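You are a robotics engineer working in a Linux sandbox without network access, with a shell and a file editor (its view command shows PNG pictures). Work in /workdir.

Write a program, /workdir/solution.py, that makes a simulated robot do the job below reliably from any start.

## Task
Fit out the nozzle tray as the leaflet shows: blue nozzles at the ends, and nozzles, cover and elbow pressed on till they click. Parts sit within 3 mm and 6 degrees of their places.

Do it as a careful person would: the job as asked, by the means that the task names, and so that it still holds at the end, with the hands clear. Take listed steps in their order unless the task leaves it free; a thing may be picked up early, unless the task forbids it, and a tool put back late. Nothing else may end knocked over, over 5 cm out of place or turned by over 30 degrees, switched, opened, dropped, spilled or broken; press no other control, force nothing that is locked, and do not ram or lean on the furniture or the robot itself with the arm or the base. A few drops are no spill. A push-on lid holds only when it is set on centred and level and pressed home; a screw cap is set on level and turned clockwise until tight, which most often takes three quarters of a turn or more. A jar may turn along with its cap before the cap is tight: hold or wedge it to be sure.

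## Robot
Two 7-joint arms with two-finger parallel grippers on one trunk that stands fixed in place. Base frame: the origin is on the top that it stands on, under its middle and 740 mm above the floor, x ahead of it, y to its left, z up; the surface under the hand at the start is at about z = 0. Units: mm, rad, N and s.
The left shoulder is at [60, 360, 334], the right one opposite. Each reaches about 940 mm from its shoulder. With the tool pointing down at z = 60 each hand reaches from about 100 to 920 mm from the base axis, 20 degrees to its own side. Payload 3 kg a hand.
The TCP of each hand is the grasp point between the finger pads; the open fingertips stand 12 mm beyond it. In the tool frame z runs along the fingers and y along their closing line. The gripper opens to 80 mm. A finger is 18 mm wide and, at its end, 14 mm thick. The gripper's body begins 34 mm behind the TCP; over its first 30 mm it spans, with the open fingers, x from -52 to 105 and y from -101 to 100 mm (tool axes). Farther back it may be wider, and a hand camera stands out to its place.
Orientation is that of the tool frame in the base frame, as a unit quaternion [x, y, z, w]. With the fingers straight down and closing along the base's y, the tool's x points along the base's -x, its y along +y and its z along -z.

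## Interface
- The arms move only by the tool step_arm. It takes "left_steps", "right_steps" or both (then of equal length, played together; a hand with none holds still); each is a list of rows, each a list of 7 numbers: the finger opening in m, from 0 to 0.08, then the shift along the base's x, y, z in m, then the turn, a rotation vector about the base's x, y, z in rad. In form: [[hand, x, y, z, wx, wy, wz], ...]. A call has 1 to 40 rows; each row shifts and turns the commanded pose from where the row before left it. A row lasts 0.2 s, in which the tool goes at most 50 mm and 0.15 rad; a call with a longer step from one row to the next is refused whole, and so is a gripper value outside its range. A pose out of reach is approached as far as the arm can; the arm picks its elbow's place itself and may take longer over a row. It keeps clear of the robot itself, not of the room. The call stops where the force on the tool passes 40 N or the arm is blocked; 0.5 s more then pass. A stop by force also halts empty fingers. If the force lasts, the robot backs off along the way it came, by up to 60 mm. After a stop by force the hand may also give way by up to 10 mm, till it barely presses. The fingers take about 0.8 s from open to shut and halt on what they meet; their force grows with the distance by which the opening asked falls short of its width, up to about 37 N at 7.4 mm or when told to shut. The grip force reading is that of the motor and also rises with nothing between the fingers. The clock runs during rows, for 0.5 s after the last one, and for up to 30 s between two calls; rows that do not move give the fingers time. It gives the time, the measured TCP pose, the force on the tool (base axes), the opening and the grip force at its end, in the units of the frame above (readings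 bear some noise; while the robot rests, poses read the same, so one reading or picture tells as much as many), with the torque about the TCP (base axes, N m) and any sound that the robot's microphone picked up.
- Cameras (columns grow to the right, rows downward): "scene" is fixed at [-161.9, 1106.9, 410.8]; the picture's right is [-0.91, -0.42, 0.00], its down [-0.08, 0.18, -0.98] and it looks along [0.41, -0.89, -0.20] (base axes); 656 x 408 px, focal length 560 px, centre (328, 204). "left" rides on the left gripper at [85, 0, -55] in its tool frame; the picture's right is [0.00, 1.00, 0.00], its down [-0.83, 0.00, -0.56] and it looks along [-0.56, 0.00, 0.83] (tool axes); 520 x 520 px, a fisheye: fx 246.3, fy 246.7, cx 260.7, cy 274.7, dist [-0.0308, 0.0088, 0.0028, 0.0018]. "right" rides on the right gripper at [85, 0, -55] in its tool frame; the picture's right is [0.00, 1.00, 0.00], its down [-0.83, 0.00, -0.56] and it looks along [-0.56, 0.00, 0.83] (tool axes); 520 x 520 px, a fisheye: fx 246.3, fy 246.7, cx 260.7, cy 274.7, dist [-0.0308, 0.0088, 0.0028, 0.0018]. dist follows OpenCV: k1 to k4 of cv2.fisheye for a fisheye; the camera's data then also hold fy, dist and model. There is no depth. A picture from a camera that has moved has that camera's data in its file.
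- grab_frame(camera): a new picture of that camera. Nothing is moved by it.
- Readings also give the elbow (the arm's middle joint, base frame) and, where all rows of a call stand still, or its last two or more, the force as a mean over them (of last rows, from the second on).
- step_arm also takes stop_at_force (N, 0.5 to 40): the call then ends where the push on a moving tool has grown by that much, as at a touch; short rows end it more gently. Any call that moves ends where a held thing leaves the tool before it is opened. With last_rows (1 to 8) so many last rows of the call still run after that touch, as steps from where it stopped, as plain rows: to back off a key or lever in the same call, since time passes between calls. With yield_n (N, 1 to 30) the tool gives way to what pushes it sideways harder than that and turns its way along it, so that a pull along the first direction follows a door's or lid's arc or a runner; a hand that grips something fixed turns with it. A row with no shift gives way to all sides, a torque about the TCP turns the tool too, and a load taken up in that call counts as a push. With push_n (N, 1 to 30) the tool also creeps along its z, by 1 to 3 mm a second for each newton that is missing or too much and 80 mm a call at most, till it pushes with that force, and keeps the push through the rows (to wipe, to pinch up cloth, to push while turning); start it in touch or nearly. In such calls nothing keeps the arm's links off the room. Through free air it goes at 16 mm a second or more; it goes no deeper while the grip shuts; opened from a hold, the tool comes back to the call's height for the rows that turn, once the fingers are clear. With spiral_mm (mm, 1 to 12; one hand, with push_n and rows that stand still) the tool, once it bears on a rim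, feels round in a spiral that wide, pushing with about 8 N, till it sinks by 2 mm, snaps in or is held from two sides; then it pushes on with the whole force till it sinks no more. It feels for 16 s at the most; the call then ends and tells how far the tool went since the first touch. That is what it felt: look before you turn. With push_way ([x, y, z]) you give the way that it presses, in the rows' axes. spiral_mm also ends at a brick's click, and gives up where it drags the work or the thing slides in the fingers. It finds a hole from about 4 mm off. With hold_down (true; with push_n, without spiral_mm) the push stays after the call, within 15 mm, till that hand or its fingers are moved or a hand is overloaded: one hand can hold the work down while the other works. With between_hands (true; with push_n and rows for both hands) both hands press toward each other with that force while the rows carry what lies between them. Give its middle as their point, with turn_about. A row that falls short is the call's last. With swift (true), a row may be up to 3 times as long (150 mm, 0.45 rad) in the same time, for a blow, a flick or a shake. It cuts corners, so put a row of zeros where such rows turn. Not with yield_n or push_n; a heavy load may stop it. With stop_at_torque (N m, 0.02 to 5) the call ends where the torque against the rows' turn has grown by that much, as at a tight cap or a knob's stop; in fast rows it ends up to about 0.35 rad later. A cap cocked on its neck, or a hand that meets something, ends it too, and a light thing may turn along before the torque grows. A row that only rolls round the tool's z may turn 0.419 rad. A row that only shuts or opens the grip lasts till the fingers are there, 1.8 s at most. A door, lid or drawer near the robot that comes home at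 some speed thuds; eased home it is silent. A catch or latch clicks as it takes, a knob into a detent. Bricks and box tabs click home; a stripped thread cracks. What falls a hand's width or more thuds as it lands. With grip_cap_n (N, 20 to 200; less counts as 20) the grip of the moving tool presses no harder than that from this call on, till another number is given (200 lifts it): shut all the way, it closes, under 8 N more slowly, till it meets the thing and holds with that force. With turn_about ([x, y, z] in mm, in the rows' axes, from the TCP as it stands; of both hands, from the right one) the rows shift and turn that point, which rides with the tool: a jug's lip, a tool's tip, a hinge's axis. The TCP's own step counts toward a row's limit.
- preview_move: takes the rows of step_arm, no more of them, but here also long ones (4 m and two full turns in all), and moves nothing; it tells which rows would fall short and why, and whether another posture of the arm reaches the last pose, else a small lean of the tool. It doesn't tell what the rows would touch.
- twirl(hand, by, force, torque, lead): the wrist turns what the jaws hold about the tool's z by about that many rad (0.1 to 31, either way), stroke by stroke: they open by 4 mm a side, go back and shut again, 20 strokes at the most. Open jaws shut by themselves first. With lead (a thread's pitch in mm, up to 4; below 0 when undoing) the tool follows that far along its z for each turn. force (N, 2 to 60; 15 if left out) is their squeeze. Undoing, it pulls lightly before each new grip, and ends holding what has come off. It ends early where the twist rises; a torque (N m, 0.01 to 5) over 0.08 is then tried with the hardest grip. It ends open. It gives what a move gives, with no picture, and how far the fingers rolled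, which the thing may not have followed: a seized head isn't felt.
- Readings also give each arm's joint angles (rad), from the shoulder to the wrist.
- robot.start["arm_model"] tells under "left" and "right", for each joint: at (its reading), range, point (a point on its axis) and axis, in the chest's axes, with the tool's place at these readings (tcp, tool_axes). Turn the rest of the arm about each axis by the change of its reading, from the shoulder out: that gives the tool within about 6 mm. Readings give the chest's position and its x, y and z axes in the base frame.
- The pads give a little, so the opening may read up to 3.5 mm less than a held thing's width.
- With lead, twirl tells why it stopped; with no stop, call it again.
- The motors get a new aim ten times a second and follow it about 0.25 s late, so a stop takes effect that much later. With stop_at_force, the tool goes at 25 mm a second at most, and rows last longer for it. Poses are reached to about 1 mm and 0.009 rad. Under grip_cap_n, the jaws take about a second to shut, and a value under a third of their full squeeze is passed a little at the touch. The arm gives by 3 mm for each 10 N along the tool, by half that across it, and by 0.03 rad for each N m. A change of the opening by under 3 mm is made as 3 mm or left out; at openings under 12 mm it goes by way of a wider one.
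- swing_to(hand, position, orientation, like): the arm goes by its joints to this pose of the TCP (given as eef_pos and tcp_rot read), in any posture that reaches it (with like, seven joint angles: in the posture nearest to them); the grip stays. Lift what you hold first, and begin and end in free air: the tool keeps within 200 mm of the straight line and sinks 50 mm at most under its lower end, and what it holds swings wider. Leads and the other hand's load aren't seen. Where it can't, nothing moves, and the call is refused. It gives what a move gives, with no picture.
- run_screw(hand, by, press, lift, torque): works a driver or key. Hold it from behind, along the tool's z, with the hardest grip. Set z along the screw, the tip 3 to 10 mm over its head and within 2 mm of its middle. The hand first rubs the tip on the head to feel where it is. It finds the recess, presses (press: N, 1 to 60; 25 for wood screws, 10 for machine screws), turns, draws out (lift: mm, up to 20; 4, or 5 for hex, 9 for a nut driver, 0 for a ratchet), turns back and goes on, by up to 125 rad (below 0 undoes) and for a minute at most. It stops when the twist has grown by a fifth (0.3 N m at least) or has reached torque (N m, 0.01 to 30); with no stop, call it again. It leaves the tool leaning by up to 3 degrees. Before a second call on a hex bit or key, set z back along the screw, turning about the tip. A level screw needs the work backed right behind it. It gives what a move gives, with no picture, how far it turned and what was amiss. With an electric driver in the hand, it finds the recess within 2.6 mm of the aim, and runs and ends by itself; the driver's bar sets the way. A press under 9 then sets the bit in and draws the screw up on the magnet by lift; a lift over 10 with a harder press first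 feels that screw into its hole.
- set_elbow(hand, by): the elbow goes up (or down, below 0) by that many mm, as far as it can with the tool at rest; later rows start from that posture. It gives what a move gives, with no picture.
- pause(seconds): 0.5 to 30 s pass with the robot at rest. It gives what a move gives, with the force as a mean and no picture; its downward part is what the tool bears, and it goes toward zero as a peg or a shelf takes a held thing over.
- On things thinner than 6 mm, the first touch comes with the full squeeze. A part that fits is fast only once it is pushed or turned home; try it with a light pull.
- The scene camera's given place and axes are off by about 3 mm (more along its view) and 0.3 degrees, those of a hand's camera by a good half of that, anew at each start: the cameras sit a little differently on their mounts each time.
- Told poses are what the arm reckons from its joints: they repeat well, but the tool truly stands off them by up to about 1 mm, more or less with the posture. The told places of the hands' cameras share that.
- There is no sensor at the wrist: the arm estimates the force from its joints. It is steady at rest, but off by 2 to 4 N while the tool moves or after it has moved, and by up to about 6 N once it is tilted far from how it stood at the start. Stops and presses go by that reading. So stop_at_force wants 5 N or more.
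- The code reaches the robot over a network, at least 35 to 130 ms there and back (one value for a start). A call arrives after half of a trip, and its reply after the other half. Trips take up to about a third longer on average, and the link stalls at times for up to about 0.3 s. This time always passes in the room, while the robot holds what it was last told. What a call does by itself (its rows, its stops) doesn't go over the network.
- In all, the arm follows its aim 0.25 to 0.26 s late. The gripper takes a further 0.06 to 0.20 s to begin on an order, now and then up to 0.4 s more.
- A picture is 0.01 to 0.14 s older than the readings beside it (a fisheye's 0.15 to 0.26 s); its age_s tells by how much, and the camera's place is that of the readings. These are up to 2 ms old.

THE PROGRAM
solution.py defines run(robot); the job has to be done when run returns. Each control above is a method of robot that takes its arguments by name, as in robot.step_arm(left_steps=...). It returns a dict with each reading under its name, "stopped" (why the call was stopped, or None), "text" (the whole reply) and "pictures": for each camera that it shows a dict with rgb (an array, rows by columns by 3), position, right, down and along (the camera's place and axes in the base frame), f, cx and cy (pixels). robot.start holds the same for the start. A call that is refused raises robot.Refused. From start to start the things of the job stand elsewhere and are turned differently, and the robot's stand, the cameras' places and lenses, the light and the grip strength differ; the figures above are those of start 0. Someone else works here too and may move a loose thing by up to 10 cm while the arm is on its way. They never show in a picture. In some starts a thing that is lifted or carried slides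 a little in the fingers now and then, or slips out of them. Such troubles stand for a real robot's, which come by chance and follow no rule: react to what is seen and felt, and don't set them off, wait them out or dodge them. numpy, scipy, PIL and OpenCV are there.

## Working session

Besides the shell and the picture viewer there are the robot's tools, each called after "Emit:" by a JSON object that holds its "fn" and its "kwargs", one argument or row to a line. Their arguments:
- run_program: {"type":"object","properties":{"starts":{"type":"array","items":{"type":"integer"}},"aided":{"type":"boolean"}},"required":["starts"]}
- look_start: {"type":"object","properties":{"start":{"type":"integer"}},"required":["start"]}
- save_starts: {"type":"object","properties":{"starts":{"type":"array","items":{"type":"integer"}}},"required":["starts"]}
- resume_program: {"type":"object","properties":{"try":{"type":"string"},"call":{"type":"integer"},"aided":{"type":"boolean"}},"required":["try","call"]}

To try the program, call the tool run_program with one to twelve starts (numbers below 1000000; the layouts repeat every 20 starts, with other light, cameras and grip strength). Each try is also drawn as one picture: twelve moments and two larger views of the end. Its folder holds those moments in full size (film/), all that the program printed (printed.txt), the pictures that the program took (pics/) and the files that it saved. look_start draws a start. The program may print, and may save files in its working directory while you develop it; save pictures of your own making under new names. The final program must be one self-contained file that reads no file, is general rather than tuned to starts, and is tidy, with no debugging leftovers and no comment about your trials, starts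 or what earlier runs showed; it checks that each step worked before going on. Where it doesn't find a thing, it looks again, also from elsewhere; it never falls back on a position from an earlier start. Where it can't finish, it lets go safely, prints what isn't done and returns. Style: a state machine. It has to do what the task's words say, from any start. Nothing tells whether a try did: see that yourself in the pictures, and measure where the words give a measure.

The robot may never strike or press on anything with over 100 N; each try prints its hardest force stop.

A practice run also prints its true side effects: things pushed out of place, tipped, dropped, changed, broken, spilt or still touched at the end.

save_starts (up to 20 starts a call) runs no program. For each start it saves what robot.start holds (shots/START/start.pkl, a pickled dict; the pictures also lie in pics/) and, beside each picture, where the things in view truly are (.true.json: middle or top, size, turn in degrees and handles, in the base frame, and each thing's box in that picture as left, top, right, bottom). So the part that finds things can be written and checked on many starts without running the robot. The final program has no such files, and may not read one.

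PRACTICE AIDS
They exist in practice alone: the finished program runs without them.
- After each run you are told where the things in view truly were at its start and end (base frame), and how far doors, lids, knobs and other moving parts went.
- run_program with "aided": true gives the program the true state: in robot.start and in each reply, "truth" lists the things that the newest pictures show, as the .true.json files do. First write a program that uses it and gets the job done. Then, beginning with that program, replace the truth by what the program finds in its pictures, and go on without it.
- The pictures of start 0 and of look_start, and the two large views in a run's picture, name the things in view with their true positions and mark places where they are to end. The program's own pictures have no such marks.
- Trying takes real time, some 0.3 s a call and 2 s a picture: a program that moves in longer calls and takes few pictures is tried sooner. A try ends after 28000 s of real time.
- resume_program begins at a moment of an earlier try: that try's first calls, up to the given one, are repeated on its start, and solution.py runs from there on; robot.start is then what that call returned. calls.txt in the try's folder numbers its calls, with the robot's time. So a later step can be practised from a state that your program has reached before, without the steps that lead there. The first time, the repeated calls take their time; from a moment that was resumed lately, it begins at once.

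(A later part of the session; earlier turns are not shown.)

```bash
cd /workdir; cat src/40_fit.py src/47_scene.py src/50_arm.py
```

```text
# ---------------------------------------------------------------- fitting a shape's edges to pictures

OPPONENT = np.array([[0.58, 0.58, 0.58], [1.4, -1.4, 0.0], [0.8, 0.8, -1.6]], np.float32)


def own_hand(view):
    """The blockers that a view always has: the hand that carries its camera."""
    return [(Shape(fingers(view.gap) + HAND_BODY[:3]), view.tool)]


def visible_outline(shape, T, view, blockers=()):
    """The shape's edges at pose T as this view shows them: points and tangents in the shape's frame."""
    P, tangent = shape.outline(apply(inverse(T), view.eye))
    world = apply(T, P)
    seen = view.off_axis(world) < LENS_FIELD - 0.05
    for blocker, at in blockers:
        back = inverse(at)
        seen &= ~blocker.hides(apply(back, world), apply(back, view.eye), 0.3)
    return P[seen], tangent[seen]


def image_normals(view, T, P, tangent):
    uv = view.project(apply(T, P))
    along = unit(view.project(apply(T, P + 0.1 * tangent)) - uv)
    return uv, np.stack([-along[:, 1], along[:, 0]], -1)


def find_edges(view, uv, normal, reach):
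    """For each point the nearest strong edge along its normal: its offset in pixels and its contrast."""
    s = np.arange(-reach - 1.5, reach + 1.51, 0.5)
    side = np.stack([normal[:, 1], -normal[:, 0]], -1)
    line = uv[:, None] + s[:, None] * normal[:, None]
    colour = sum(view.sample(line + k * side[:, None]) for k in (-1, 0, 1)) @ OPPONENT.T / 3
    slope = np.linalg.norm(colour[:, 4:] - colour[:, :-4], axis=-1)
    slope /= np.sqrt(colour[..., 0].mean(1, keepdims=True) + 0.1)
    left, mid, right, s = slope[:, :-2], slope[:, 1:-1], slope[:, 2:], s[3:-3]
    merit = np.sqrt(mid) * ((mid >= left) & (mid > right)) * np.exp(-0.7 * (s / reach) ** 2)
    i, k = np.arange(len(uv)), merit.argmax(1)
    left, mid, right = left[i, k], mid[i, k], right[i, k]
    offset = s[k] + 0.25 * (left - right) / np.minimum(left - 2 * mid + right, -1e-6)
    found = merit[i, k] > 0
    return np.where(found, offset, 0), np.where(found, mid, 0)


class Fit:
    """A fitted pose, with the share of the outline that lies on edges of the pictures."""

    def __init__(self, T, support):
        self.T, self.support = T, support


def fit_edges(shape, T, sights, sigma, frame=None, reaches=(5, 3, 2, 1.5)):
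    """Refine pose T on sights, a list of (view, blockers).

    sigma tells how far the pose may stray along and about the axes of frame (mm, degrees; by default
    the base's axes at the shape's origin).
    """
    frame = pose(T[:3, 3]) if frame is None else frame
    rest = inverse(frame) @ T
    sigma = np.r_[sigma[:3], np.radians(sigma[3:])]
    free = np.flatnonzero(sigma)

    def placed(x):
        full = np.zeros(6)
        full[free] = x * sigma[free]
        return frame @ twist(full) @ rest

    x, support = np.zeros(len(free)), 0.0
    for reach in reaches:
        now, found = placed(x), []
        for view, blockers in sights:
            P, tangent = visible_outline(shape, now, view, blockers)
            if len(P):
                uv, normal = image_normals(view, now, P, tangent)
                offset, contrast = find_edges(view, uv, normal, reach)
                found.append((view, P, uv + offset[:, None] * normal, normal, contrast))
        if not found:
            return Fit(T, 0.0)

        def misses(y):
            at = placed(y)
            return np.concatenate([((v.project(apply(at, P)) - aim) * n).sum(1) for v, P, aim, n, _ in found])

        contrast = np.concatenate([f[4] for f in found])
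        trust = np.clip((contrast - 0.03) / 0.15, 0, 1)
        r = misses(x)
        J = np.stack([(misses(x + 0.01 * e) - r) / 0.01 for e in np.eye(len(x))], 1)
        dx = np.zeros(len(x))
        for scale in (1.0, 0.6, 0.4, 0.3):
            w = trust / (1 + ((r + J @ dx) / (scale * reach)) ** 2) ** 2
            dx = -np.linalg.solve(J.T @ (w[:, None] * J) + np.eye(len(x)), J.T @ (w * r) + x)
        x = x + dx
        support = float(np.mean((np.abs(misses(x)) < 0.8) & (contrast > 0.06)))
    return Fit(placed(x), support)


def search_edges(shape, T, sights, spans, steps, frame=None):
    """The few distinct poses near T whose outlines lie best on edges, from a grid along and about the axes of frame."""
    frame = pose(T[:3, 3]) if frame is None else frame
    ticks = [step * np.arange(-int(span / step), int(span / step) + 1) for span, step in zip(spans, steps)]
    moves = np.stack(np.meshgrid(*ticks), -1).reshape(-1, 6)
    poses = np.tile(np.eye(4), (len(moves), 1, 1))
    poses[:, :3, 3], poses[:, :3, :3] = moves[:, :3], Rotation.from_rotvec(np.radians(moves[:, 3:])).as_matrix()
    poses = frame @ poses @ inverse(frame) @ T
    strengths, outlines = [], []
    for view, blockers in sights:
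        P, tangent = visible_outline(shape, T, view, blockers)
        if len(P):
            _, normal = image_normals(view, T, P, tangent)
            uv = view.project(P @ poses[:, :3, :3].transpose(0, 2, 1) + poses[:, None, :3, 3])
            one, other = (view.sample(uv + k * normal) @ OPPONENT.T for k in (1.3, -1.3))
            step = np.linalg.norm(one - other, axis=-1) / np.sqrt(np.abs(one + other)[..., 0] / 2 + 0.1)
            strengths.append(step / (step + 0.25))
            outlines.append(uv)
    if not strengths:
        return [T]
    merit = np.hstack(strengths).mean(1) - 0.01 * ((moves / np.maximum(spans, 1e-6)) ** 2).sum(1)
    outlines, best, least = np.hstack(outlines), [], 0.75 * merit.max()
    while not best or len(best) < 4 and merit.max() > max(least, 0):
        best.append(merit.argmax())
        merit[np.linalg.norm(outlines - outlines[best[-1]], axis=-1).mean(1) < 3.5] = 0
    return list(poses[best])


def fit_best(shape, starts, sights, sigma, frame=None, reaches=(3, 2, 1.5)):
    """Refine each of the starts; a later one has to fit clearly better than the first."""
    fits = [fit_edges(shape, T, sights, sigma, frame, reaches) for T in starts]
    return max(fits, key=lambda fit: fit.support + 0.1 * (fit is fits[0]))


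def calibrate_mount(view):
    """Where the camera truly sits on the hand, from its own open finger pads; None if they are not made out."""
    marks = pad_marks(view.gap)
    P, tangent = marks.outline(np.zeros(3))
    _, normal = image_normals(view, view.tool, P, tangent)
    lateral = np.arange(-4, 4.1, 0.8)
    offsets = np.stack(np.meshgrid(lateral, lateral, np.arange(-9, 9.1)), -1).reshape(-1, 3) @ MOUNT[:3, :3].T
    uv = view.project(apply(view.tool, P[None] + offsets[:, None]))
    one, other = (np.abs(view.sample(uv + k * normal).mean(-1)) + 0.02 for k in (1.5, -1.5))
    start = view.tool @ pose(offsets[np.abs(np.log(one / other)).sum(1).argmax()])
    fit = fit_edges(marks, start, [(view, ())], (3, 3, 3, 0, 0, 0), reaches=(2, 1.5, 1.5))
    return inverse(fit.T) @ view.tool @ MOUNT if fit.support > 0.6 else None

# ---------------------------------------------------------------- what stands where

SURE = 0.64


class Scene:
    """The kit, the leaflet, the loose parts, those that are fitted, and the kinds of which one may have fallen."""

    def __init__(self):
        self.kit, self.leaflet, self.tray, self.loose, self.fitted = None, None, None, [], []
        self.fallen = set()

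    def set_up(self, views):
        self.kit = find_kit(views)
        if self.kit is not None:
            self.leaflet, self.tray = find_leaflet(views, self.kit), Thing(EMPTY_TRAY, self.kit)

    def grounds(self, without=None):
        """The level faces that a thing can rest on, as (box, pose)."""
        faces = [(box, self.kit) for box in (BOARD, RACK, STAND, TRAY.solids[0])]
        plates = [t for t in self.loose + self.fitted if t.kind.plate and t.kind is not without]
        return faces + [(t.kind.shape.solids[0], t.T) for t in plates]

    def ground(self, p, without=None):
        heights = [0.0]
        for box, T in self.grounds(without):
            q = apply(inverse(T), p)
            if np.all((box.lo < q)[:2] & (q < box.hi)[:2]):
                heights.append(apply(T, (q[0], q[1], box.hi[2]))[2])
        return max(heights)

    def resting_poses(self, plan, kind, pixel, rests):
        """How a thing seen at the pixel could rest: on the lowest ground that this line of sight allows."""
        if kind.plate:
            p = plan.point(pixel, BOARD_TOP + 10) - 10 * EZ
            return [pose(p) @ turn(EZ, yaw) @ rest for rest, yaws in rests for yaw in yaws]
        poses = []
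        for rest, yaws in rests:
            height = apply(rest, kind.points.mean(0))[2]
            if apply(rest, kind.points)[:, 2].min() < -2:
                sockets = [apply(self.kit, (x, y, 0)) for x, y in SOCKETS]
                places = [p + self.ground(p) * EZ for p in sockets]
                places = [p for p in places if np.linalg.norm(plan.pixels(p + height * EZ) - pixel) < 14]
            else:
                z = 0.0
                while self.ground(plan.point(pixel, z + height)) > z + 1.5:
                    z += 1
                places = [plan.point(pixel, z + height) - height * EZ]
                places[0][2] = max(self.ground(places[0]), z - 2) if z else 0.0
            poses += [pose(p) @ turn(EZ, yaw) @ rest for p in places for yaw in yaws]
        return poses

    def blockers(self, without=None):
        """What can hide a thing's edges."""
        things = [(t.kind.shape, t.T) for t in [self.tray] + self.fitted if t is not without]
        return things + [(Shape([RACK, STAND]), self.kit)]

    def taken(self, plan, kind):
        """The pixels that belong to something else than a loose thing of this kind."""
        taken = ~plan.valid
        if self.leaflet is not None:
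            eye, P = apply(inverse(self.leaflet), plan.view.eye), apply(inverse(self.leaflet), plan.points)
            crossing = eye[0] + (P[..., 0] - eye[0]) * eye[1] / np.minimum(eye[1] - P[..., 1], -1e-6)
            taken |= (P[..., 1] > -1) & (np.abs(crossing) < LEAFLET_WIDTH / 2 + 25)
        known = [(t.kind.shape, t.T) for t in self.fitted if kind.plate or not t.kind.plate]
        if kind.plate:
            known.append((TRAY, self.kit))
        else:
            known.append((Shape([LABEL]), self.kit))
            known += [(Shape(t.kind.shape.solids[-1:]), t.T) for t in self.loose + self.fitted if t.kind.plate]
        for shape, T in known:
            taken |= cv2.dilate(plan.silhouette(shape, T).astype(np.uint8), disc(5)).astype(bool)
        return taken

    def base(self, step):
        return next(t for t in [self.tray] + self.fitted if t.kind is step.base)

    def place(self, kind):
        """Where the tray, the liner or the cover belongs."""
        return raised(self.kit, LEVELS[kind])

    def seat(self, step):
        return self.place(step.base) @ step.seat

    def in_tray(self, T, above=0):
        """Whether a pose lies within the tray's walls, or at most so far above them."""
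        return bool(np.all(np.abs(apply(inverse(self.kit), T[:3, 3])) < (150, 31, RIM + above)))

    def spacing(self, P, without=None):
        """How far each point is from all that stands on the board and the table."""
        solids = [(FIXTURES, self.kit)] + [(t.kind.shape, t.T) for t in self.loose + self.fitted if t is not without]
        solids += [(LEAFLET, self.leaflet)] if self.leaflet is not None else []
        return np.min([shape.distance(apply(inverse(T), P)) for shape, T in solids], axis=0)

    def over_ground(self, P):
        return np.minimum(P[..., 2], BOARD.distance(apply(inverse(self.kit), P)))

    def room(self, tool, gap):
        """How near the hand comes to anything; its height over the ground counts 2 mm more."""
        P = apply(tool, hand_points(round(gap)))
        return min(self.spacing(P).min(), self.over_ground(P + 2 * EZ).min())

    def update(self, plan, kinds=PARTS):
        """Take in a plan: forget the loose things that it leaves in doubt, and note those that it shows."""
        view = plan.view
        for kind in kinds:
            like = plan.likeness(kind)
            for old in [t for t in self.loose if t.kind is kind and t.shows_from(view.tool)]:
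                doubtful = old.score < SURE or like[plan.silhouette(kind.shape, old.T)].mean() < 0.2
                if doubtful and angle(view.eye - old.middle, EZ) < 40:
                    self.loose.remove(old)
            for new in find_things(plan, kind, partial(self.resting_poses, plan, kind), self.taken(plan, kind),
                                   self.blockers() + own_hand(view), kind in self.fallen):
                same = self.same_as(new)
                firm = [(t.kind.shape, t.T) for t in self.loose + self.fitted if t.kind.plate and t not in same]
                firm += [(FIXTURES, self.kit)] + ([(LEAFLET, self.leaflet)] if self.leaflet is not None else [])
                free = all(shape.distance(apply(inverse(T), new.middle)) > 1 for shape, T in firm)
                better = all(new.merit > t.merit - (0 if t.view is view else 0.1) for t in same)
                if free and better and new.shows_from(view.tool):
                    self.note(new)

    def same_as(self, new):
        reach = 150 if new.kind.plate else 14
        return [t for t in self.loose if t.kind is new.kind and np.linalg.norm(t.middle - new.middle) < reach]

    def note(self, new):
        self.loose = [t for t in self.loose if t not in self.same_as(new)] + [new]

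# ---------------------------------------------------------------- the arms

ROW_SHIFT, ROW_TURN = 45.0, 0.14
REACH = (296, 778)
ROLL_SPAN = 156
TRAVEL_HEIGHT = 122.0
GIVE = 0.3
SCATTER = np.r_[0.8, 0.8, 0.8, 0.006, 0.006, 0.006]


class Trouble(Exception):
    """A step did not go as planned."""


def rows_between(A, B, step=ROW_SHIFT):
    return max(np.linalg.norm((B - A)[:3, 3]) / step, np.linalg.norm(rotation_between(A, B)) / ROW_TURN)


def lean_of(T):
    """The rotation vector by which the tool leans out of the upright."""
    return unit(np.cross(-EZ, T[:3, 2])) * np.radians(angle(-EZ, T[:3, 2]))


def yaw_of(T):
    return heading(-Rotation.from_rotvec(-lean_of(T)).apply(T[:3, 0]))


def upright(T):
    return pointing_down(T[:3, 3], yaw_of(T))


class Arm:
    """One arm with its gripper and camera. Poses are kept in the frame in which its camera's place is told."""

    def __init__(self, robot, side, readings):
        self.robot, self.side, self.readings = robot, side, readings
        self.sign = 1 if side == "left" else -1
        self.shoulder = np.array([60.0, self.sign * 360.0, 334.0])
        self.home = pointing_down((330, self.sign * 600, 300), 0)
        self.opening, self.mount, self.biases, self.unreached = 80.0, None, [], []
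        self.clicks = 0
        self.aim = self.take(robot.start).tool

    @property
    def gap(self):
        return self.readings[self.side + "_finger_gap"]

    @property
    def bias(self):
        return np.median(self.biases[-5:], axis=0)

    @property
    def measured(self):
        return pose(self.readings[self.side + "_eef_pos"] + self.bias,
                    Rotation.from_quat(self.readings[self.side + "_tcp_rot"]).as_matrix())

    def take(self, reply):
        view = View(reply["pictures"][self.side], self.gap)
        if self.mount is None and self.gap > 70:
            self.mount = calibrate_mount(view)
        if self.mount is not None:
            view.set_mount(self.mount)
        self.biases.append(view.tool[:3, 3] - self.readings[self.side + "_eef_pos"])
        return view

    def look(self):
        return self.take(self.robot.grab_frame(camera=self.side))

    def polar(self, T):
        """A pose as azimuth, radius, height, roll and lean about the shoulder, where the roll has no jump."""
        d = T[:3, 3] - self.shoulder
        roll = wrap(yaw_of(T) - heading(d) + 45 * self.sign)
        return np.r_[heading(d), np.hypot(*d[:2]), T[2, 3], roll, lean_of(T)[:2]]

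    def from_polar(self, q):
        azimuth, radius, z, roll = q[:4]
        p = self.shoulder + radius * turn(EZ, azimuth)[:3, 0]
        return twist([p[0], p[1], z, q[4], q[5], 0]) @ pointing_down((0, 0, 0), roll + azimuth - 45 * self.sign)

    def stretch(self, p):
        """0 where the wrist stands easily over p, growing toward the arm's limits, and infinite beyond them."""
        radius = np.hypot(*(p - self.shoulder)[:2])
        return max(0, REACH[0] + 45 - radius, radius - REACH[1] + 25) / 15 if REACH[0] <= radius <= REACH[1] else np.inf

    def strain(self, T):
        """The same for a pose, with the wrist's roll and the nearness of the other arm's foot."""
        roll = abs(self.polar(T)[3])
        off_other_arm = np.hypot(*(apply(T, HAND_ENDS) - self.shoulder * (1, -1, 1)).T[:2]).min()
        unreached = any(rows_between(T, at_height(U, T[2, 3]), 15) < 2 for U in self.unreached)
        if roll > ROLL_SPAN or off_other_arm < 118 or unreached:
            return np.inf
        wrist = self.stretch(apply(T, (0, 0, -200))) + roll / 400 + max(0, roll - 125) / 15
        return wrist + max(0, 145 - off_other_arm) / 20

    def crossing(self, T):
        """The strain of a pose, and more where the wrist comes so near the other arm's shoulder that it may be halted."""
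        apart = np.hypot(*(apply(T, (0, 0, -200)) - self.shoulder * (1, -1, 1))[:2])
        return self.strain(T) + max(0, 270 - apart) / 4

    def reaches(self, T):
        return self.strain(T) < np.inf

    def follow(self, path, opening=None, **options):
        """Run through the poses, one a row. A stop or a row that falls short ends it and is told in the reply."""
        self.opening = self.opening if opening is None else opening
        for first in range(0, len(path), 40):
            poses = [self.aim] + path[first:first + 40]
            rows = [[self.opening / 1000, *(B[:3, 3] - A[:3, 3]) / 1000, *rotation_between(A, B)]
                    for A, B in zip(poses, poses[1:])]
            reply = self.robot.step_arm(**{self.side + "_steps": np.array(rows).tolist()}, **options)
            self.readings.update(reply)
            self.aim = poses[-1]
            self.clicks += any(sound in str(reply.get("heard")) for sound in ("snap", "click"))
            reply["halted"] = reply["stopped"] or ("out of reach" if "out of reach" in reply["text"] else None)
            if reply["halted"] == "out of reach":
                self.unreached.append(path[-1])
            if reply["halted"] and "row's line" in reply["halted"]:
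                way = unit(poses[-1][:3, 3] - poses[0][:3, 3])
                self.aim = pose(way * (way @ (self.measured - poses[-1])[:3, 3])) @ poses[-1]
            elif reply["halted"]:
                self.aim = self.measured
            if reply["halted"]:
                break
        return reply

    def line(self, goal, step=ROW_SHIFT, start=None):
        start = self.aim if start is None else start
        n = int(np.ceil(rows_between(start, goal, step) - 1e-6))
        return [blend(start, goal, (i + 1) / n) for i in range(n)]

    def sweep(self, start, goal):
        """A straight way that keeps off the shoulder, with the wrist rolling the way its joint allows."""
        a, b = self.polar(start), self.polar(goal)

        def at(s):
            q, d = a + s * (b - a), blend(start, goal, s)[:3, 3] - self.shoulder
            return self.from_polar([heading(d), max(np.hypot(*d[:2]), min(q[1], REACH[0] + 15)), *q[2:]])

        n = 1
        while True:
            path = [at(s) for s in np.linspace(0, 1, n + 1)]
            longest = max(rows_between(A, B) for A, B in zip(path, path[1:]))
            if longest <= 1:
                return path[1:]
            n = int(n * longest) + 1

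    def settle(self):
        """Bring the aim in line with the resting tool, but for the arm's scatter; tells how far apart they were."""
        miss = np.r_[(self.measured - self.aim)[:3, 3], rotation_between(self.aim, self.measured)]
        drift = twist(miss - 0.7 * np.clip(miss, -SCATTER, SCATTER))
        self.aim = pose(self.aim[:3, 3] + drift[:3, 3], drift[:3, :3] @ self.aim[:3, :3])
        return np.linalg.norm(miss[:3])

    def slide(self, path, opening=None, **options):
        """Follow a path, maybe in light touch with something, and rest at its end; if out of reach, go back along it."""
        way = [self.aim] + path
        halted = self.follow(path + way[-1:], opening, **options)["halted"]
        if halted == "out of reach":
            back = way[:max(1, np.argmin([rows_between(self.aim, T) for T in way]))][::-1]
            self.follow(self.line(back[0]) + back[1:] + back[-1:])
        if halted:
            raise Trouble(f"the {self.side} arm was halted: {halted}")

    def go(self, path, opening=None):
        """Follow a path through free air and make sure that its end is reached."""
        goal = path[-1] if path else self.aim
        for _ in range(2):
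            self.slide(path, opening)
            if self.settle() < 2.5:
                return
            path = self.line(goal)
        self.unreached.append(goal)
        raise Trouble(f"the {self.side} arm falls short")

    def move(self, goal, opening=None, step=ROW_SHIFT):
        self.go(self.line(goal, step), opening)

    def travel(self, goal, opening=None, limit=np.inf):
        """Rise, draw back behind the limit in x, swing round the shoulder, and come forward and down on the goal."""
        high = [at_height(T, max(T[2, 3], TRAVEL_HEIGHT)) for T in (self.aim, goal)]
        back = [shift(min(0, limit + 0.5 * (T[2, 3] - TRAVEL_HEIGHT) - T[0, 3])) @ T for T in high]
        self.go(self.line(high[0]) + self.line(back[0], start=high[0]) + self.sweep(*back)
                + self.line(high[1], start=back[1]) + self.line(goal, start=high[1]), opening)

    @property
    def at_home(self):
        return rows_between(self.aim, self.home) < 0.2

    @property
    def askew(self):
        """Whether the upper arm or the forearm has rolled far out of the plain posture."""
        return np.abs(self.readings[self.side + "_joint angles"])[[2, 4]].max() > 1.15

    def swing(self, goal, like=None):
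        """Go by the joints, through free air, into a posture like the given one; by default the plain one."""
        azimuth, _, _, roll = self.polar(goal)[:4]
        plain = [np.radians(-self.sign * azimuth), 0, 0, 2.4, 0, 0.9, np.radians(self.sign * roll - 45)]
        reply = self.robot.swing_to(hand=self.side, position=(goal[:3, 3] - self.bias).tolist(), like=like or plain,
                                    orientation=Rotation.from_matrix(goal[:3, :3]).as_quat().tolist())
        self.readings.update(reply)
        self.aim = self.measured if reply["stopped"] else goal
        if reply["stopped"]:
            raise Trouble(f"the {self.side} arm was halted: {reply['stopped']}")

    def raise_elbow(self):
        self.readings.update(self.robot.set_elbow(hand=self.side, by=200))

    def wringing(self, rise, degrees):
        """Four poses that rise by that much while the tool turns to and fro."""
        return [raised(self.aim, rise * i / 4) @ turn(EZ, degrees * way) for i, way in enumerate((1, 0, -1, 0), 1)]

    def feel(self, goal, force=8, step=2):
        """Go slowly toward the goal and stop at a touch; tells how far short of it the tool is."""
        reply = self.follow(self.line(goal, step) + [goal], stop_at_force=force)
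        miss = (self.measured - goal)[:3, 3]
        touched = reply["halted"] or unit(miss) @ reply[self.side + "_ft_force"] > 5
        if reply["halted"] == "out of reach" or not touched and np.linalg.norm(miss) > 5:
            self.unreached.append(goal)
            raise Trouble(f"the {self.side} arm falls short")
        return np.linalg.norm(miss) if touched else 0.0

    def push(self, force, lowest, wring=0.0, skid=np.inf):
        """Press down by steps, wringing to and fro by some degrees, then ease off.

        It ends at a click, at that force, at that lowest height, or where the tool skids so far without sinking.
        """
        pressing, clicks, start = 0.0, self.clicks, self.measured
        for _ in range(16):
            moved = (self.measured - start)[:3, 3]
            skidded = np.hypot(*moved[:2]) + moved[2] > skid
            if self.clicks > clicks or pressing > force or self.measured[2, 3] < lowest or skidded:
                break
            reply = self.follow(self.wringing(-2, wring))
            pressing = reply[self.side + "_ft_force"][2]
            if reply["halted"]:
                break
        self.follow([raised(self.aim, GIVE * max(0, pressing - 4))])

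    def grip(self, opening):
        self.follow([self.aim], opening)
        return self.gap
```

```bash
cd /workdir; cat src/55_plan.py; sed -n 1,230p src/60_job.py
```

```text
# ---------------------------------------------------------------- choosing grips and poses by their cost

RELEASE = 4.5
HAND_OVER_COST, LAY_DOWN_COST = 1.0, 7.0
MIDDLE = np.array([410.0, 0.0, 135.0])

Choice = namedtuple("Choice", "cost pose")
Way = namedtuple("Way", "cost tool width makeshift")
Grip = namedtuple("Grip", "cost arm tool opening width makeshift room")
NO_CHOICE, NO_GRIP = Choice(np.inf, None), Grip(np.inf, None, None, 0, 0, False, -np.inf)


def cheapest(choices):
    return min(choices, key=lambda choice: choice.cost, default=NO_CHOICE)


def tightness(room):
    return 3 * max(0.0, 3.5 - room)


def tipped(hold):
    """The attitude nearest to lying in which a lean of the tool can bring a held part."""
    leant = (pointing_down((0, 0, 0), 0) @ turn(EY, lean) @ hold for lean in range(-48, 21, 4))
    return min(leant, key=lambda T: abs(T[2, 2]))


def ways_to_take(thing):
    """The ways to take a thing from above by its top or square to its axis."""
    kind, T = thing.kind, thing.T
    if thing.upright:
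        if angle(T[:3, 2], EZ) < 6:
            T = level(T)
        for yaw, lean in product([t for t in kind.turns if t < 180], (0, 15, -15)):
            for grip in kind.top_grips(lean):
                yield Way(abs(lean) / 3, T @ turn(EZ, yaw) @ grip, kind.top[1], False)
        return
    yaw, deep = heading(T[:3, 2]), kind.width / 2 - 2
    for (along, width), flip, lean, bite in product(kind.sides, (0, 180), (0, 15, -15, -30), (deep, 0.6 * deep)):
        tool = pointing_down(apply(T, (0, 0, along)), yaw + flip) @ turn(EY, lean) @ shift(z=bite - TIP)
        yield Way(abs(lean) / 15 + (bite < deep) + (width == kind.width), tool, width, False)


def ways_to_pinch(thing):
    """Makeshift ways to shift a lying thing: the pads meet two of its outermost points that face each other."""
    P = apply(thing.T, thing.kind.shape.surface(1.2))
    for yaw, lean, clearance, x in product(range(0, 180, 10), (0, 15, -15, 30, -30), (2, 5), np.arange(-20, 20.1, 2.5)):
        spot = (*thing.middle[:2], P[:, 2].min() + clearance + abs(lean) / 6)
        tips = pointing_down(spot, yaw) @ shift(x) @ turn(EY, lean)
        Q = apply(inverse(tips), P)
        between = Q[(np.abs(Q[:, 0]) < 10.5) & (Q[:, 2] < 0.5)]
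        well_in = between[(np.abs(between[:, 0]) < 6.5) & (between[:, 2] < -2)]
        if len(well_in):
            low, high = between[:, 1].min(), between[:, 1].max()
            one, other = well_in[well_in[:, 1] < low + 0.25], well_in[well_in[:, 1] > high - 0.25]
            slant = np.linalg.norm((one[:, None] - other)[..., ::2], axis=-1).min(initial=np.inf) / (high - low + 0.1)
            if slant < 0.4:
                cost = LAY_DOWN_COST + 6 * slant + abs(x) / 6 + clearance / 5 + abs(lean) / 8
                for flip in (0, 180):
                    yield Way(cost, tips @ shift(0, (low + high) / 2, -TIP) @ turn(EZ, flip), high - low, True)


class Planner:
    """Chooses how to take, pass on, lay down and fit a part. A hold is a part's pose in its holder's tool frame."""

    def __init__(self, scene, arms):
        self.scene, self.arms = scene, arms
        self.chance = np.random.default_rng(0)

    def other(self, arm):
        return self.arms[self.arms[0] is arm]

    def picking(self, step, thing, variety=0.0):
        """The best grip on a thing, counting what has to follow from it; variety brings other grips into play."""
        ways = [*ways_to_take(thing), *([] if thing.upright or thing.kind.plate else ways_to_pinch(thing))]
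        ways = [way._replace(cost=way.cost + variety * self.chance.random()) for way in ways]
        best = NO_GRIP
        for way, (margin, extra) in product(sorted(ways, key=lambda way: way.cost), ((12, 0), (7, 1))):
            costs = [(way.cost + extra + arm.crossing(way.tool), arm) for arm in self.arms]
            if min(cost for cost, _ in costs) < best.cost:
                room = self.scene.room(way.tool, way.width + margin)
                for cost, arm in costs:
                    cost += tightness(room)
                    if cost < best.cost:
                        cost += self.sequel(step, thing, arm, way)
                    grip = Grip(cost, arm, way.tool, way.width + margin, way.width, way.makeshift, room)
                    best = cheapest([best, grip])
        return best

    def sequel(self, step, thing, arm, way):
        """What it costs to go on from a grip: by fitting, by a hand-over or by laying the thing down."""
        hold = inverse(way.tool) @ thing.T
        if thing.upside_down:
            return LAY_DOWN_COST * (not way.makeshift) + 10 * abs(tipped(hold)[2, 2])
        if way.makeshift or thing.kind is not step.kind:
            return LAY_DOWN_COST * (not way.makeshift)
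        return min(cheapest(self.seatings(step, arm, hold)).cost, self.taking(step, arm, hold, way.width).cost,
                   LAY_DOWN_COST)

    def seatings(self, step, arm, hold):
        """The turns about the seat's axis in which this arm can reach to fit the part."""
        if angle(hold[:3, 2], -EZ) < 28:
            for turned in (turn(EZ, yaw) for yaw in step.kind.turns):
                strain = arm.strain(self.scene.seat(step) @ turned @ inverse(hold))
                if strain < np.inf:
                    yield Choice(strain, turned)

    def fitting(self, step, arm, hold):
        """Of those turns, the one that leaves the fingers most room to open and the camera a sight of the seat."""
        seat, choices = self.scene.seat(step), []
        for cost, turned in self.seatings(step, arm, hold):
            tool = seat @ turned @ inverse(hold)
            spot, eye = apply(inverse(self.scene.kit), [seat[:3, 3], raised(tool @ MOUNT, 12)[:3, 3]])
            cost += tightness(self.scene.room(tool, step.kind.top[1] + RELEASE)) / 3
            choices.append(Choice(cost + 0.4 * TRAY.hides(spot[None] + EZ, eye, 0)[0], turned))
        return cheapest(choices)

    @staticmethod
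    def meeting(giver, hold):
        """Where the giver holds a part out, with its top toward the other arm and half upright."""
        lean = angle(hold[:3, 2], -EZ) - 45
        return pointing_down(MIDDLE + 60 * giver.sign * EY, -90 * giver.sign) @ turn(EY, -lean)

    def taking(self, step, giver, hold, width):
        """The top grip in which the other hand best takes the part over."""
        choices, taker = [], self.other(giver)
        if hold[0, 2] < -0.7 and angle(hold[:3, 2], -EZ) < 112:
            for grip in step.kind.top_grips():
                room = hand_shape(width).distance(apply(hold @ grip, hand_points(step.kind.top[1] + 12))).min()
                if room > 1.5:
                    cost = HAND_OVER_COST + abs(yaw_of(self.meeting(giver, hold) @ hold @ grip)) / 600
                    cost += tightness(room) + cheapest(self.seatings(step, taker, inverse(grip))).cost
                    choices.append(Choice(cost, grip))
        return cheapest(choices)

    def laying(self, thing, arm, hold):
        """A free place on the board, handy for both arms, for a part: as it rested, but not upside down."""
        kit, kind, choices = self.scene.kit, thing.kind, []
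        rest = tipped(hold) if thing.upside_down else level(thing.T) if kind.plate else thing.T
        rest = kind.grounded(rest, BOARD_TOP)
        outline = apply(rest, kind.points[::3])
        wanted = 12 if kind.plate else 32
        spots = apply(kit, [(x, y, 0) for x in range(-320, 321, 20) for y in range(70, 211, 20)])
        for spot, yaw in product(spots[self.scene.spacing(spots + 20 * EZ) > wanted / 2 + 8], ROUND):
            T = pose(spot) @ turn(EZ, yaw) @ rest
            cost = np.linalg.norm((spot - MIDDLE)[:2]) / 100 + min(30, sum(a.stretch(spot) for a in self.arms))
            if angle(T[:3, 2], EZ) > 45:
                cost += max(0, abs(heading(T[:3, 2])) - 30) / 10
            choices.append(Choice(cost, T))
        best = NO_CHOICE
        for cost, T in sorted(choices, key=lambda choice: choice.cost):
            if cost >= best.cost:
                break
            P = apply(T @ inverse(rest), outline)
            inner = apply(inverse(kit), P)
            if np.all((BOARD.lo + 12 < inner)[:, :2] & (inner < BOARD.hi - 12)[:, :2]):
                cost += arm.crossing(T @ inverse(hold))
                if cost < best.cost:
                    cost += max(0, wanted - self.scene.spacing(P).min()) * 8 / wanted
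                    best = cheapest([best, Choice(cost + tightness(self.scene.room(T @ inverse(hold), 45)), T)])
        return best

    def tray_grip(self, arm):
        """A grip across the whole tray, above its clamps."""
        tools = [self.scene.kit @ pointing_down((x, 0, RIM), yaw) for x in range(-120, 121, 40) for yaw in (0, 180)]
        return min(tools, key=lambda tool: arm.strain(tool) + tightness(self.scene.room(tool, 80)))

    def viewing(self, arm, p, yaw, heights, thing=None):
        """A pose of the tool from which its camera looks down on point p and, if one is given, on all of a thing."""
        choices = []
        for z, turned, back in product(heights, range(-180, 180, 30), (60, 30, 0, 100)):
            T = pointing_down((p[0], p[1], z), yaw + turned) @ shift(-back)
            choices.append(Choice((z - heights[0]) / 20 + abs(turned) / 45 + abs(60 - back) / 30 + arm.crossing(T), T))
        for choice in sorted(choices, key=lambda choice: choice.cost):
            if choice.cost < np.inf and (thing is None or thing.shows_from(choice.pose)):
                if self.scene.kit is None or self.scene.room(choice.pose, 80) > 12:
                    return choice
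        return NO_CHOICE

# ---------------------------------------------------------------- the job

HOVER = 42
CRAMPED = 1.5
WRING = 7.5
MOST_TROUBLES, MOST_PASSES = 24, 260
# The way of a plate's lowest corner: along and across the tray, under its rim, and the plate's pitch and roll.
WAYS_IN = {TRAY_LINER: ((-2.5, -3.4, -4, 1.5, 25), (-2.5, -3.4, 5, 1.5, 25), (1.6, -3.4, 5, 1.5, 25), (1.6, -3.4, 14, 1.5, 25),
                        (0, -3.4, 26, 0, 25), (0, -1.4, 26, 0, 13), (0, 0, 25, 0, 0)),
           TRAY_COVER: ((-2.5, -2.5, -4, 1.2, 6), (-2.5, -2.5, 4.5, 1.2, 6), (1.2, 1, 4.5, 1.2, 6), (1.2, 1, 4.5, 0, 0))}
ASIDE = ((0, 0), (0, 0), (1.5, 0), (-1.5, 0), (0, 1.5), (0, -1.5), (1.7, 1.7), (-1.7, -1.7), (1.7, -1.7), (-1.7, 1.7))
ELBOW_OUT = [-0.6, 0.8, 1.2, 2.6, 0.1, -0.1]
LOOKOUTS = [(320, 0), (320, 250), (320, -250), (320, 480), (320, -480), (460, 130), (460, -130), (460, 400),
            (460, -400), (140, 0), (160, 220), (160, -220), (160, 560), (160, -560), (360, 680), (360, -680)]


class Job:
    """A state machine: each state is a method that does its work, checks it, and returns the next state."""

    def __init__(self, robot):
        readings = dict(robot.start)
        self.robot, self.scene = robot, Scene()
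        self.left, self.right = self.arms = [Arm(robot, side, readings) for side in ("left", "right")]
        self.planner = Planner(self.scene, self.arms)
        self.steps = list(STEPS)
        self.begin_step()

    def begin_step(self):
        self.troubles = self.fumbles = self.misses = self.setbacks = self.passes = self.high_end = 0
        self.part = self.grip = self.holder = self.hold = self.held_gap = None
        self.fitter = self.seat = self.seat_turn = None
        self.lookouts = list(LOOKOUTS)
        for arm in self.arms:
            arm.unreached, arm.clicks = [], 0

    def run(self):
        state = self.survey
        while state and self.troubles < MOST_TROUBLES and self.passes < MOST_PASSES:
            self.passes += 1
            try:
                state = state()
            except (Trouble, self.robot.Refused) as trouble:
                print(f"{self.step.kind.name}: {trouble}")
                self.troubles += 1
                state = self.recover
        self.finish()

    # ---- helpers

    @property
    def step(self):
        return self.steps[0]

    @property
    def clicked(self):
        return self.left.clicks + self.right.clicks > 0

    @property
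    def offset(self):
        """Where the held part is from its seat."""
        return (inverse(self.seat) @ self.holder.measured @ self.hold)[:3, 3]

    def travel(self, arm, goal, opening=None, alone=True):
        """Take an arm to a pose, turning well in front of the leaflet; if alone, the other arm goes home first."""
        if alone:
            self.send_home(self.planner.other(arm))
            if arm.askew and arm is not self.holder:
                self.straighten(arm)
        limit = np.inf
        if self.scene.leaflet is not None:
            foot = min(apply(self.scene.leaflet, (x, 0, 0))[0] for x in (-LEAFLET_WIDTH / 2, LEAFLET_WIDTH / 2))
            limit = foot - (115 if arm is self.holder and self.part.kind.plate else 55)
        arm.travel(goal, opening, limit)

    def straighten(self, arm):
        """Take an arm up into the open, and there back into the plain posture."""
        high = at_height(upright(arm.aim), 270)
        self.travel(arm, shift(min(0, 380 - high[0, 3])) @ high, alone=False)
        with suppress(self.robot.Refused):
            arm.swing(arm.aim)

    def send_home(self, arm):
        if arm.askew and not arm.at_home:
            self.straighten(arm)
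        if not arm.at_home:
            self.travel(arm, arm.home, alone=False)
        if arm.askew:
            arm.swing(arm.home)

    def holding(self):
        return self.holder is not None and abs(self.holder.gap - self.held_gap) < 0.45 * self.held_gap

    def check_hold(self):
        if not self.holding():
            raise Trouble("it has slipped out of the fingers")

    def close_on(self, arm, width, T):
        """Shut the fingers on the part, which is at pose T, and make this arm its holder."""
        gap = arm.grip(0)
        if not (0.45 * width if self.grip.makeshift else width - 3.5) < gap < width + 2:
            raise Trouble(f"the fingers closed to {gap:.1f} mm, not on {width:.0f} mm")
        self.holder, self.held_gap, self.hold, self.setbacks = arm, gap, inverse(arm.measured) @ T, 0
        self.hold[1, 3] -= apply(self.hold, (0, 0, inverse(self.hold)[2, 3]))[1]

    def let_go(self):
        arm, self.holder = self.holder, None
        arm.grip(arm.gap + RELEASE + 0.7)
        return arm

    def sight(self, view, without=None):
        """A view with all that can hide a thing's edges in it."""
        held = [(self.part.kind.shape, view.tool @ self.hold)] if self.holder and without is not self.part else []
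        return view, self.scene.blockers(without) + own_hand(view) + held

    def find_in_hand(self, view):
        """Measure the hold anew, for a part may have slid or turned between the pads."""
        kind, sights = self.part.kind, [self.sight(view, self.part)]
        pads, fits = view.tool @ shift(z=TIP / 2), []
        for slid in (False, True):
            starts = [view.tool @ self.hold]
            if slid:
                starts = search_edges(kind.shape, fits[0].T, sights, (2, 0, 7, 0, 18, 0), (1, 1, 1, 1, 3, 1), pads)
            if len(kind.turns) < 3:
                steps = (1,) * 5 + (0.3 if kind.plate else 2,)
                starts = [U for T in starts for U in search_edges(kind.shape, T, sights, (0,) * 5 + (15,), steps, T)]
            sigma = (1.5, 0.4, 1.5, 0.7, 3, 4) if slid or kind.plate else (0.15, 0.4, 0.3, 0.5, 0.3, 4)
            fits.append(fit_best(kind.shape, starts, sights, sigma, pads, (5, 3, 2, 1.5)))
        fit = fits[fits[1].support > fits[0].support + 0.15]
        if fit.support < 0.35:
            raise Trouble("it is not made out in the hand")
        self.hold = inverse(view.tool) @ fit.T

    def find_seat(self, views):
        """Measure the seat anew, for the tray has some play. The first view is the one from higher up."""
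        step, base = self.step, self.scene.base(self.step)
        sights = [self.sight(view, base) for view in views]
        starts = search_edges(base.kind.shape, self.scene.place(base.kind), sights[:1], (4, 4, 0, 0, 0, 0), (1,) * 6)
        fit = fit_best(base.kind.shape, starts, sights, (2, 2, 0.7, 0.15, 0.15, 0.5))
        if fit.support < 0.3:
            raise Trouble(f"the {base.kind.name} is not made out")
        base.T = T = fit.T
        if step.kind.shape is NOZZLE:
            # The stem ends in the tray's own hole, over which the liner has play again.
            sights = [self.sight(view, self.scene.tray) for view in views]
            tray = fit_edges(TRAY, raised(T, -LINER_TOP), sights, (0.8, 0.8, 0.4, 0.1, 0.1, 0.3), reaches=(2, 1.5, 1.5))
            T = blend(T, at_height(tray.T, T[2, 3]), 0.6)
        self.seat = T @ step.seat

    def lifted_end(self, view):
        """0 if the view shows the tray on the board, 1 or -1 for its higher end if it is lifted, None if unclear."""
        top = next((t for t in self.scene.fitted if t.kind is TRAY_COVER), self.scene.tray)
        shape, home, rim = top.kind.shape, self.scene.place(top.kind), raised(self.scene.kit, RIM)
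        sights = [self.sight(view, top)]
        starts = search_edges(shape, raised(home, 3), sights, (6, 3, 6, 0, 1.8, 0), (1.5, 1.5, 1.5, 1, 0.6, 1), rim)
        fit = fit_best(shape, starts, sights, (3, 2, 3, 0.5, 1, 1), rim)
        P = apply(fit.T @ inverse(home) @ rim, np.outer(range(-150, 151, 10), EX))
        lifted = np.any(in_sight(view.tool, P) & (P[:, 2] > RIM + 2.5))
        return int(lifted * np.sign(P[-1, 2] - P[0, 2])) if fit.support > 0.35 else None

    def draw_up(self):
        """Lift what is held, and tell whether it came free. A part that takes the tray along is put back."""
        arm, start = self.holder, self.holder.measured
        if self.scene.in_tray(start @ self.hold, 32) and not self.part.kind.plate:
            for rise in (8, 17):
                arm.move(raised(start, rise), step=3)
                if self.holding() and self.lifted_end(arm.look()) != 0:
                    arm.feel(start, step=1.5)
                    return False
        arm.move(raised(start, 30), step=10)
        return True

    def seat_tool(self):
        """The holder's pose when the part is in its seat."""
        return self.seat @ self.seat_turn @ inverse(self.hold)

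    def checkpoint(self):
        """The pose from which the arm that has fitted a part looks back at it."""
        return at_height(upright(self.fitter.aim), max(100, self.seat[2, 3] + 60))

    def look_over(self, p):
        """Look down on a point with the arm that does it best; None if neither can."""
        choices = [(self.planner.viewing(arm, p, 0, (190, 260)), arm) for arm in self.arms]
        choice, arm = min(choices, key=lambda item: item[0].cost + 0.001 * np.linalg.norm(item[1].shoulder[:2] - p[:2]))
        if choice.pose is not None:
            self.travel(arm, choice.pose, 80)
            return Plan(arm.look())

    # ---- states: finding

    def survey(self):
        plans = []
        for arm, y in ((self.right, -190), (self.right, -420), (self.left, 40), (self.left, 270)):
            self.travel(arm, pointing_down((370, y, 230), 0), 80)
            plans.append(Plan(arm.look()))
        self.scene.set_up([plan.view for plan in plans])
        while self.scene.kit is None and self.lookouts:
            plans += filter(None, [self.look_over(self.lookouts.pop(0))])
            self.scene.set_up([plan.view for plan in plans])
        if self.scene.kit is None:
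            print("The tray is nowhere to be seen.")
            return None
        for plan in plans:
            self.scene.update(plan)
        return self.choose

    def choose(self):
        """Decide on the part for the next step, first of all one that has fallen into the tray, and on the arm."""
        if not self.steps:
            return None
        things = [t for t in self.scene.loose if t.kind is self.step.kind]
        choices = [(self.planner.picking(self.step, t), t) for t in things]
        choices = [(grip, t) for grip, t in choices if grip.arm]
        if not choices:
            return self.search
        self.seat, self.seat_turn = self.scene.seat(self.step), pose()
        self.grip, self.part = min(choices, key=lambda item: (
            item[1].score < SURE, not self.scene.in_tray(item[1].T), item[0].cost))
        return self.inspect

    def search(self):
        """Look from the next lookout; after the first few, with nothing taken for granted."""
        if len(self.lookouts) == len(LOOKOUTS) - 3:
            self.scene.fallen.add(self.step.kind)
            self.left.unreached, self.right.unreached = [], []
        if not self.lookouts:
            print(f"No {self.step.kind.name} is to be seen within reach.")
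            return None
        plan = self.look_over(self.lookouts.pop(0))
        if plan:
```

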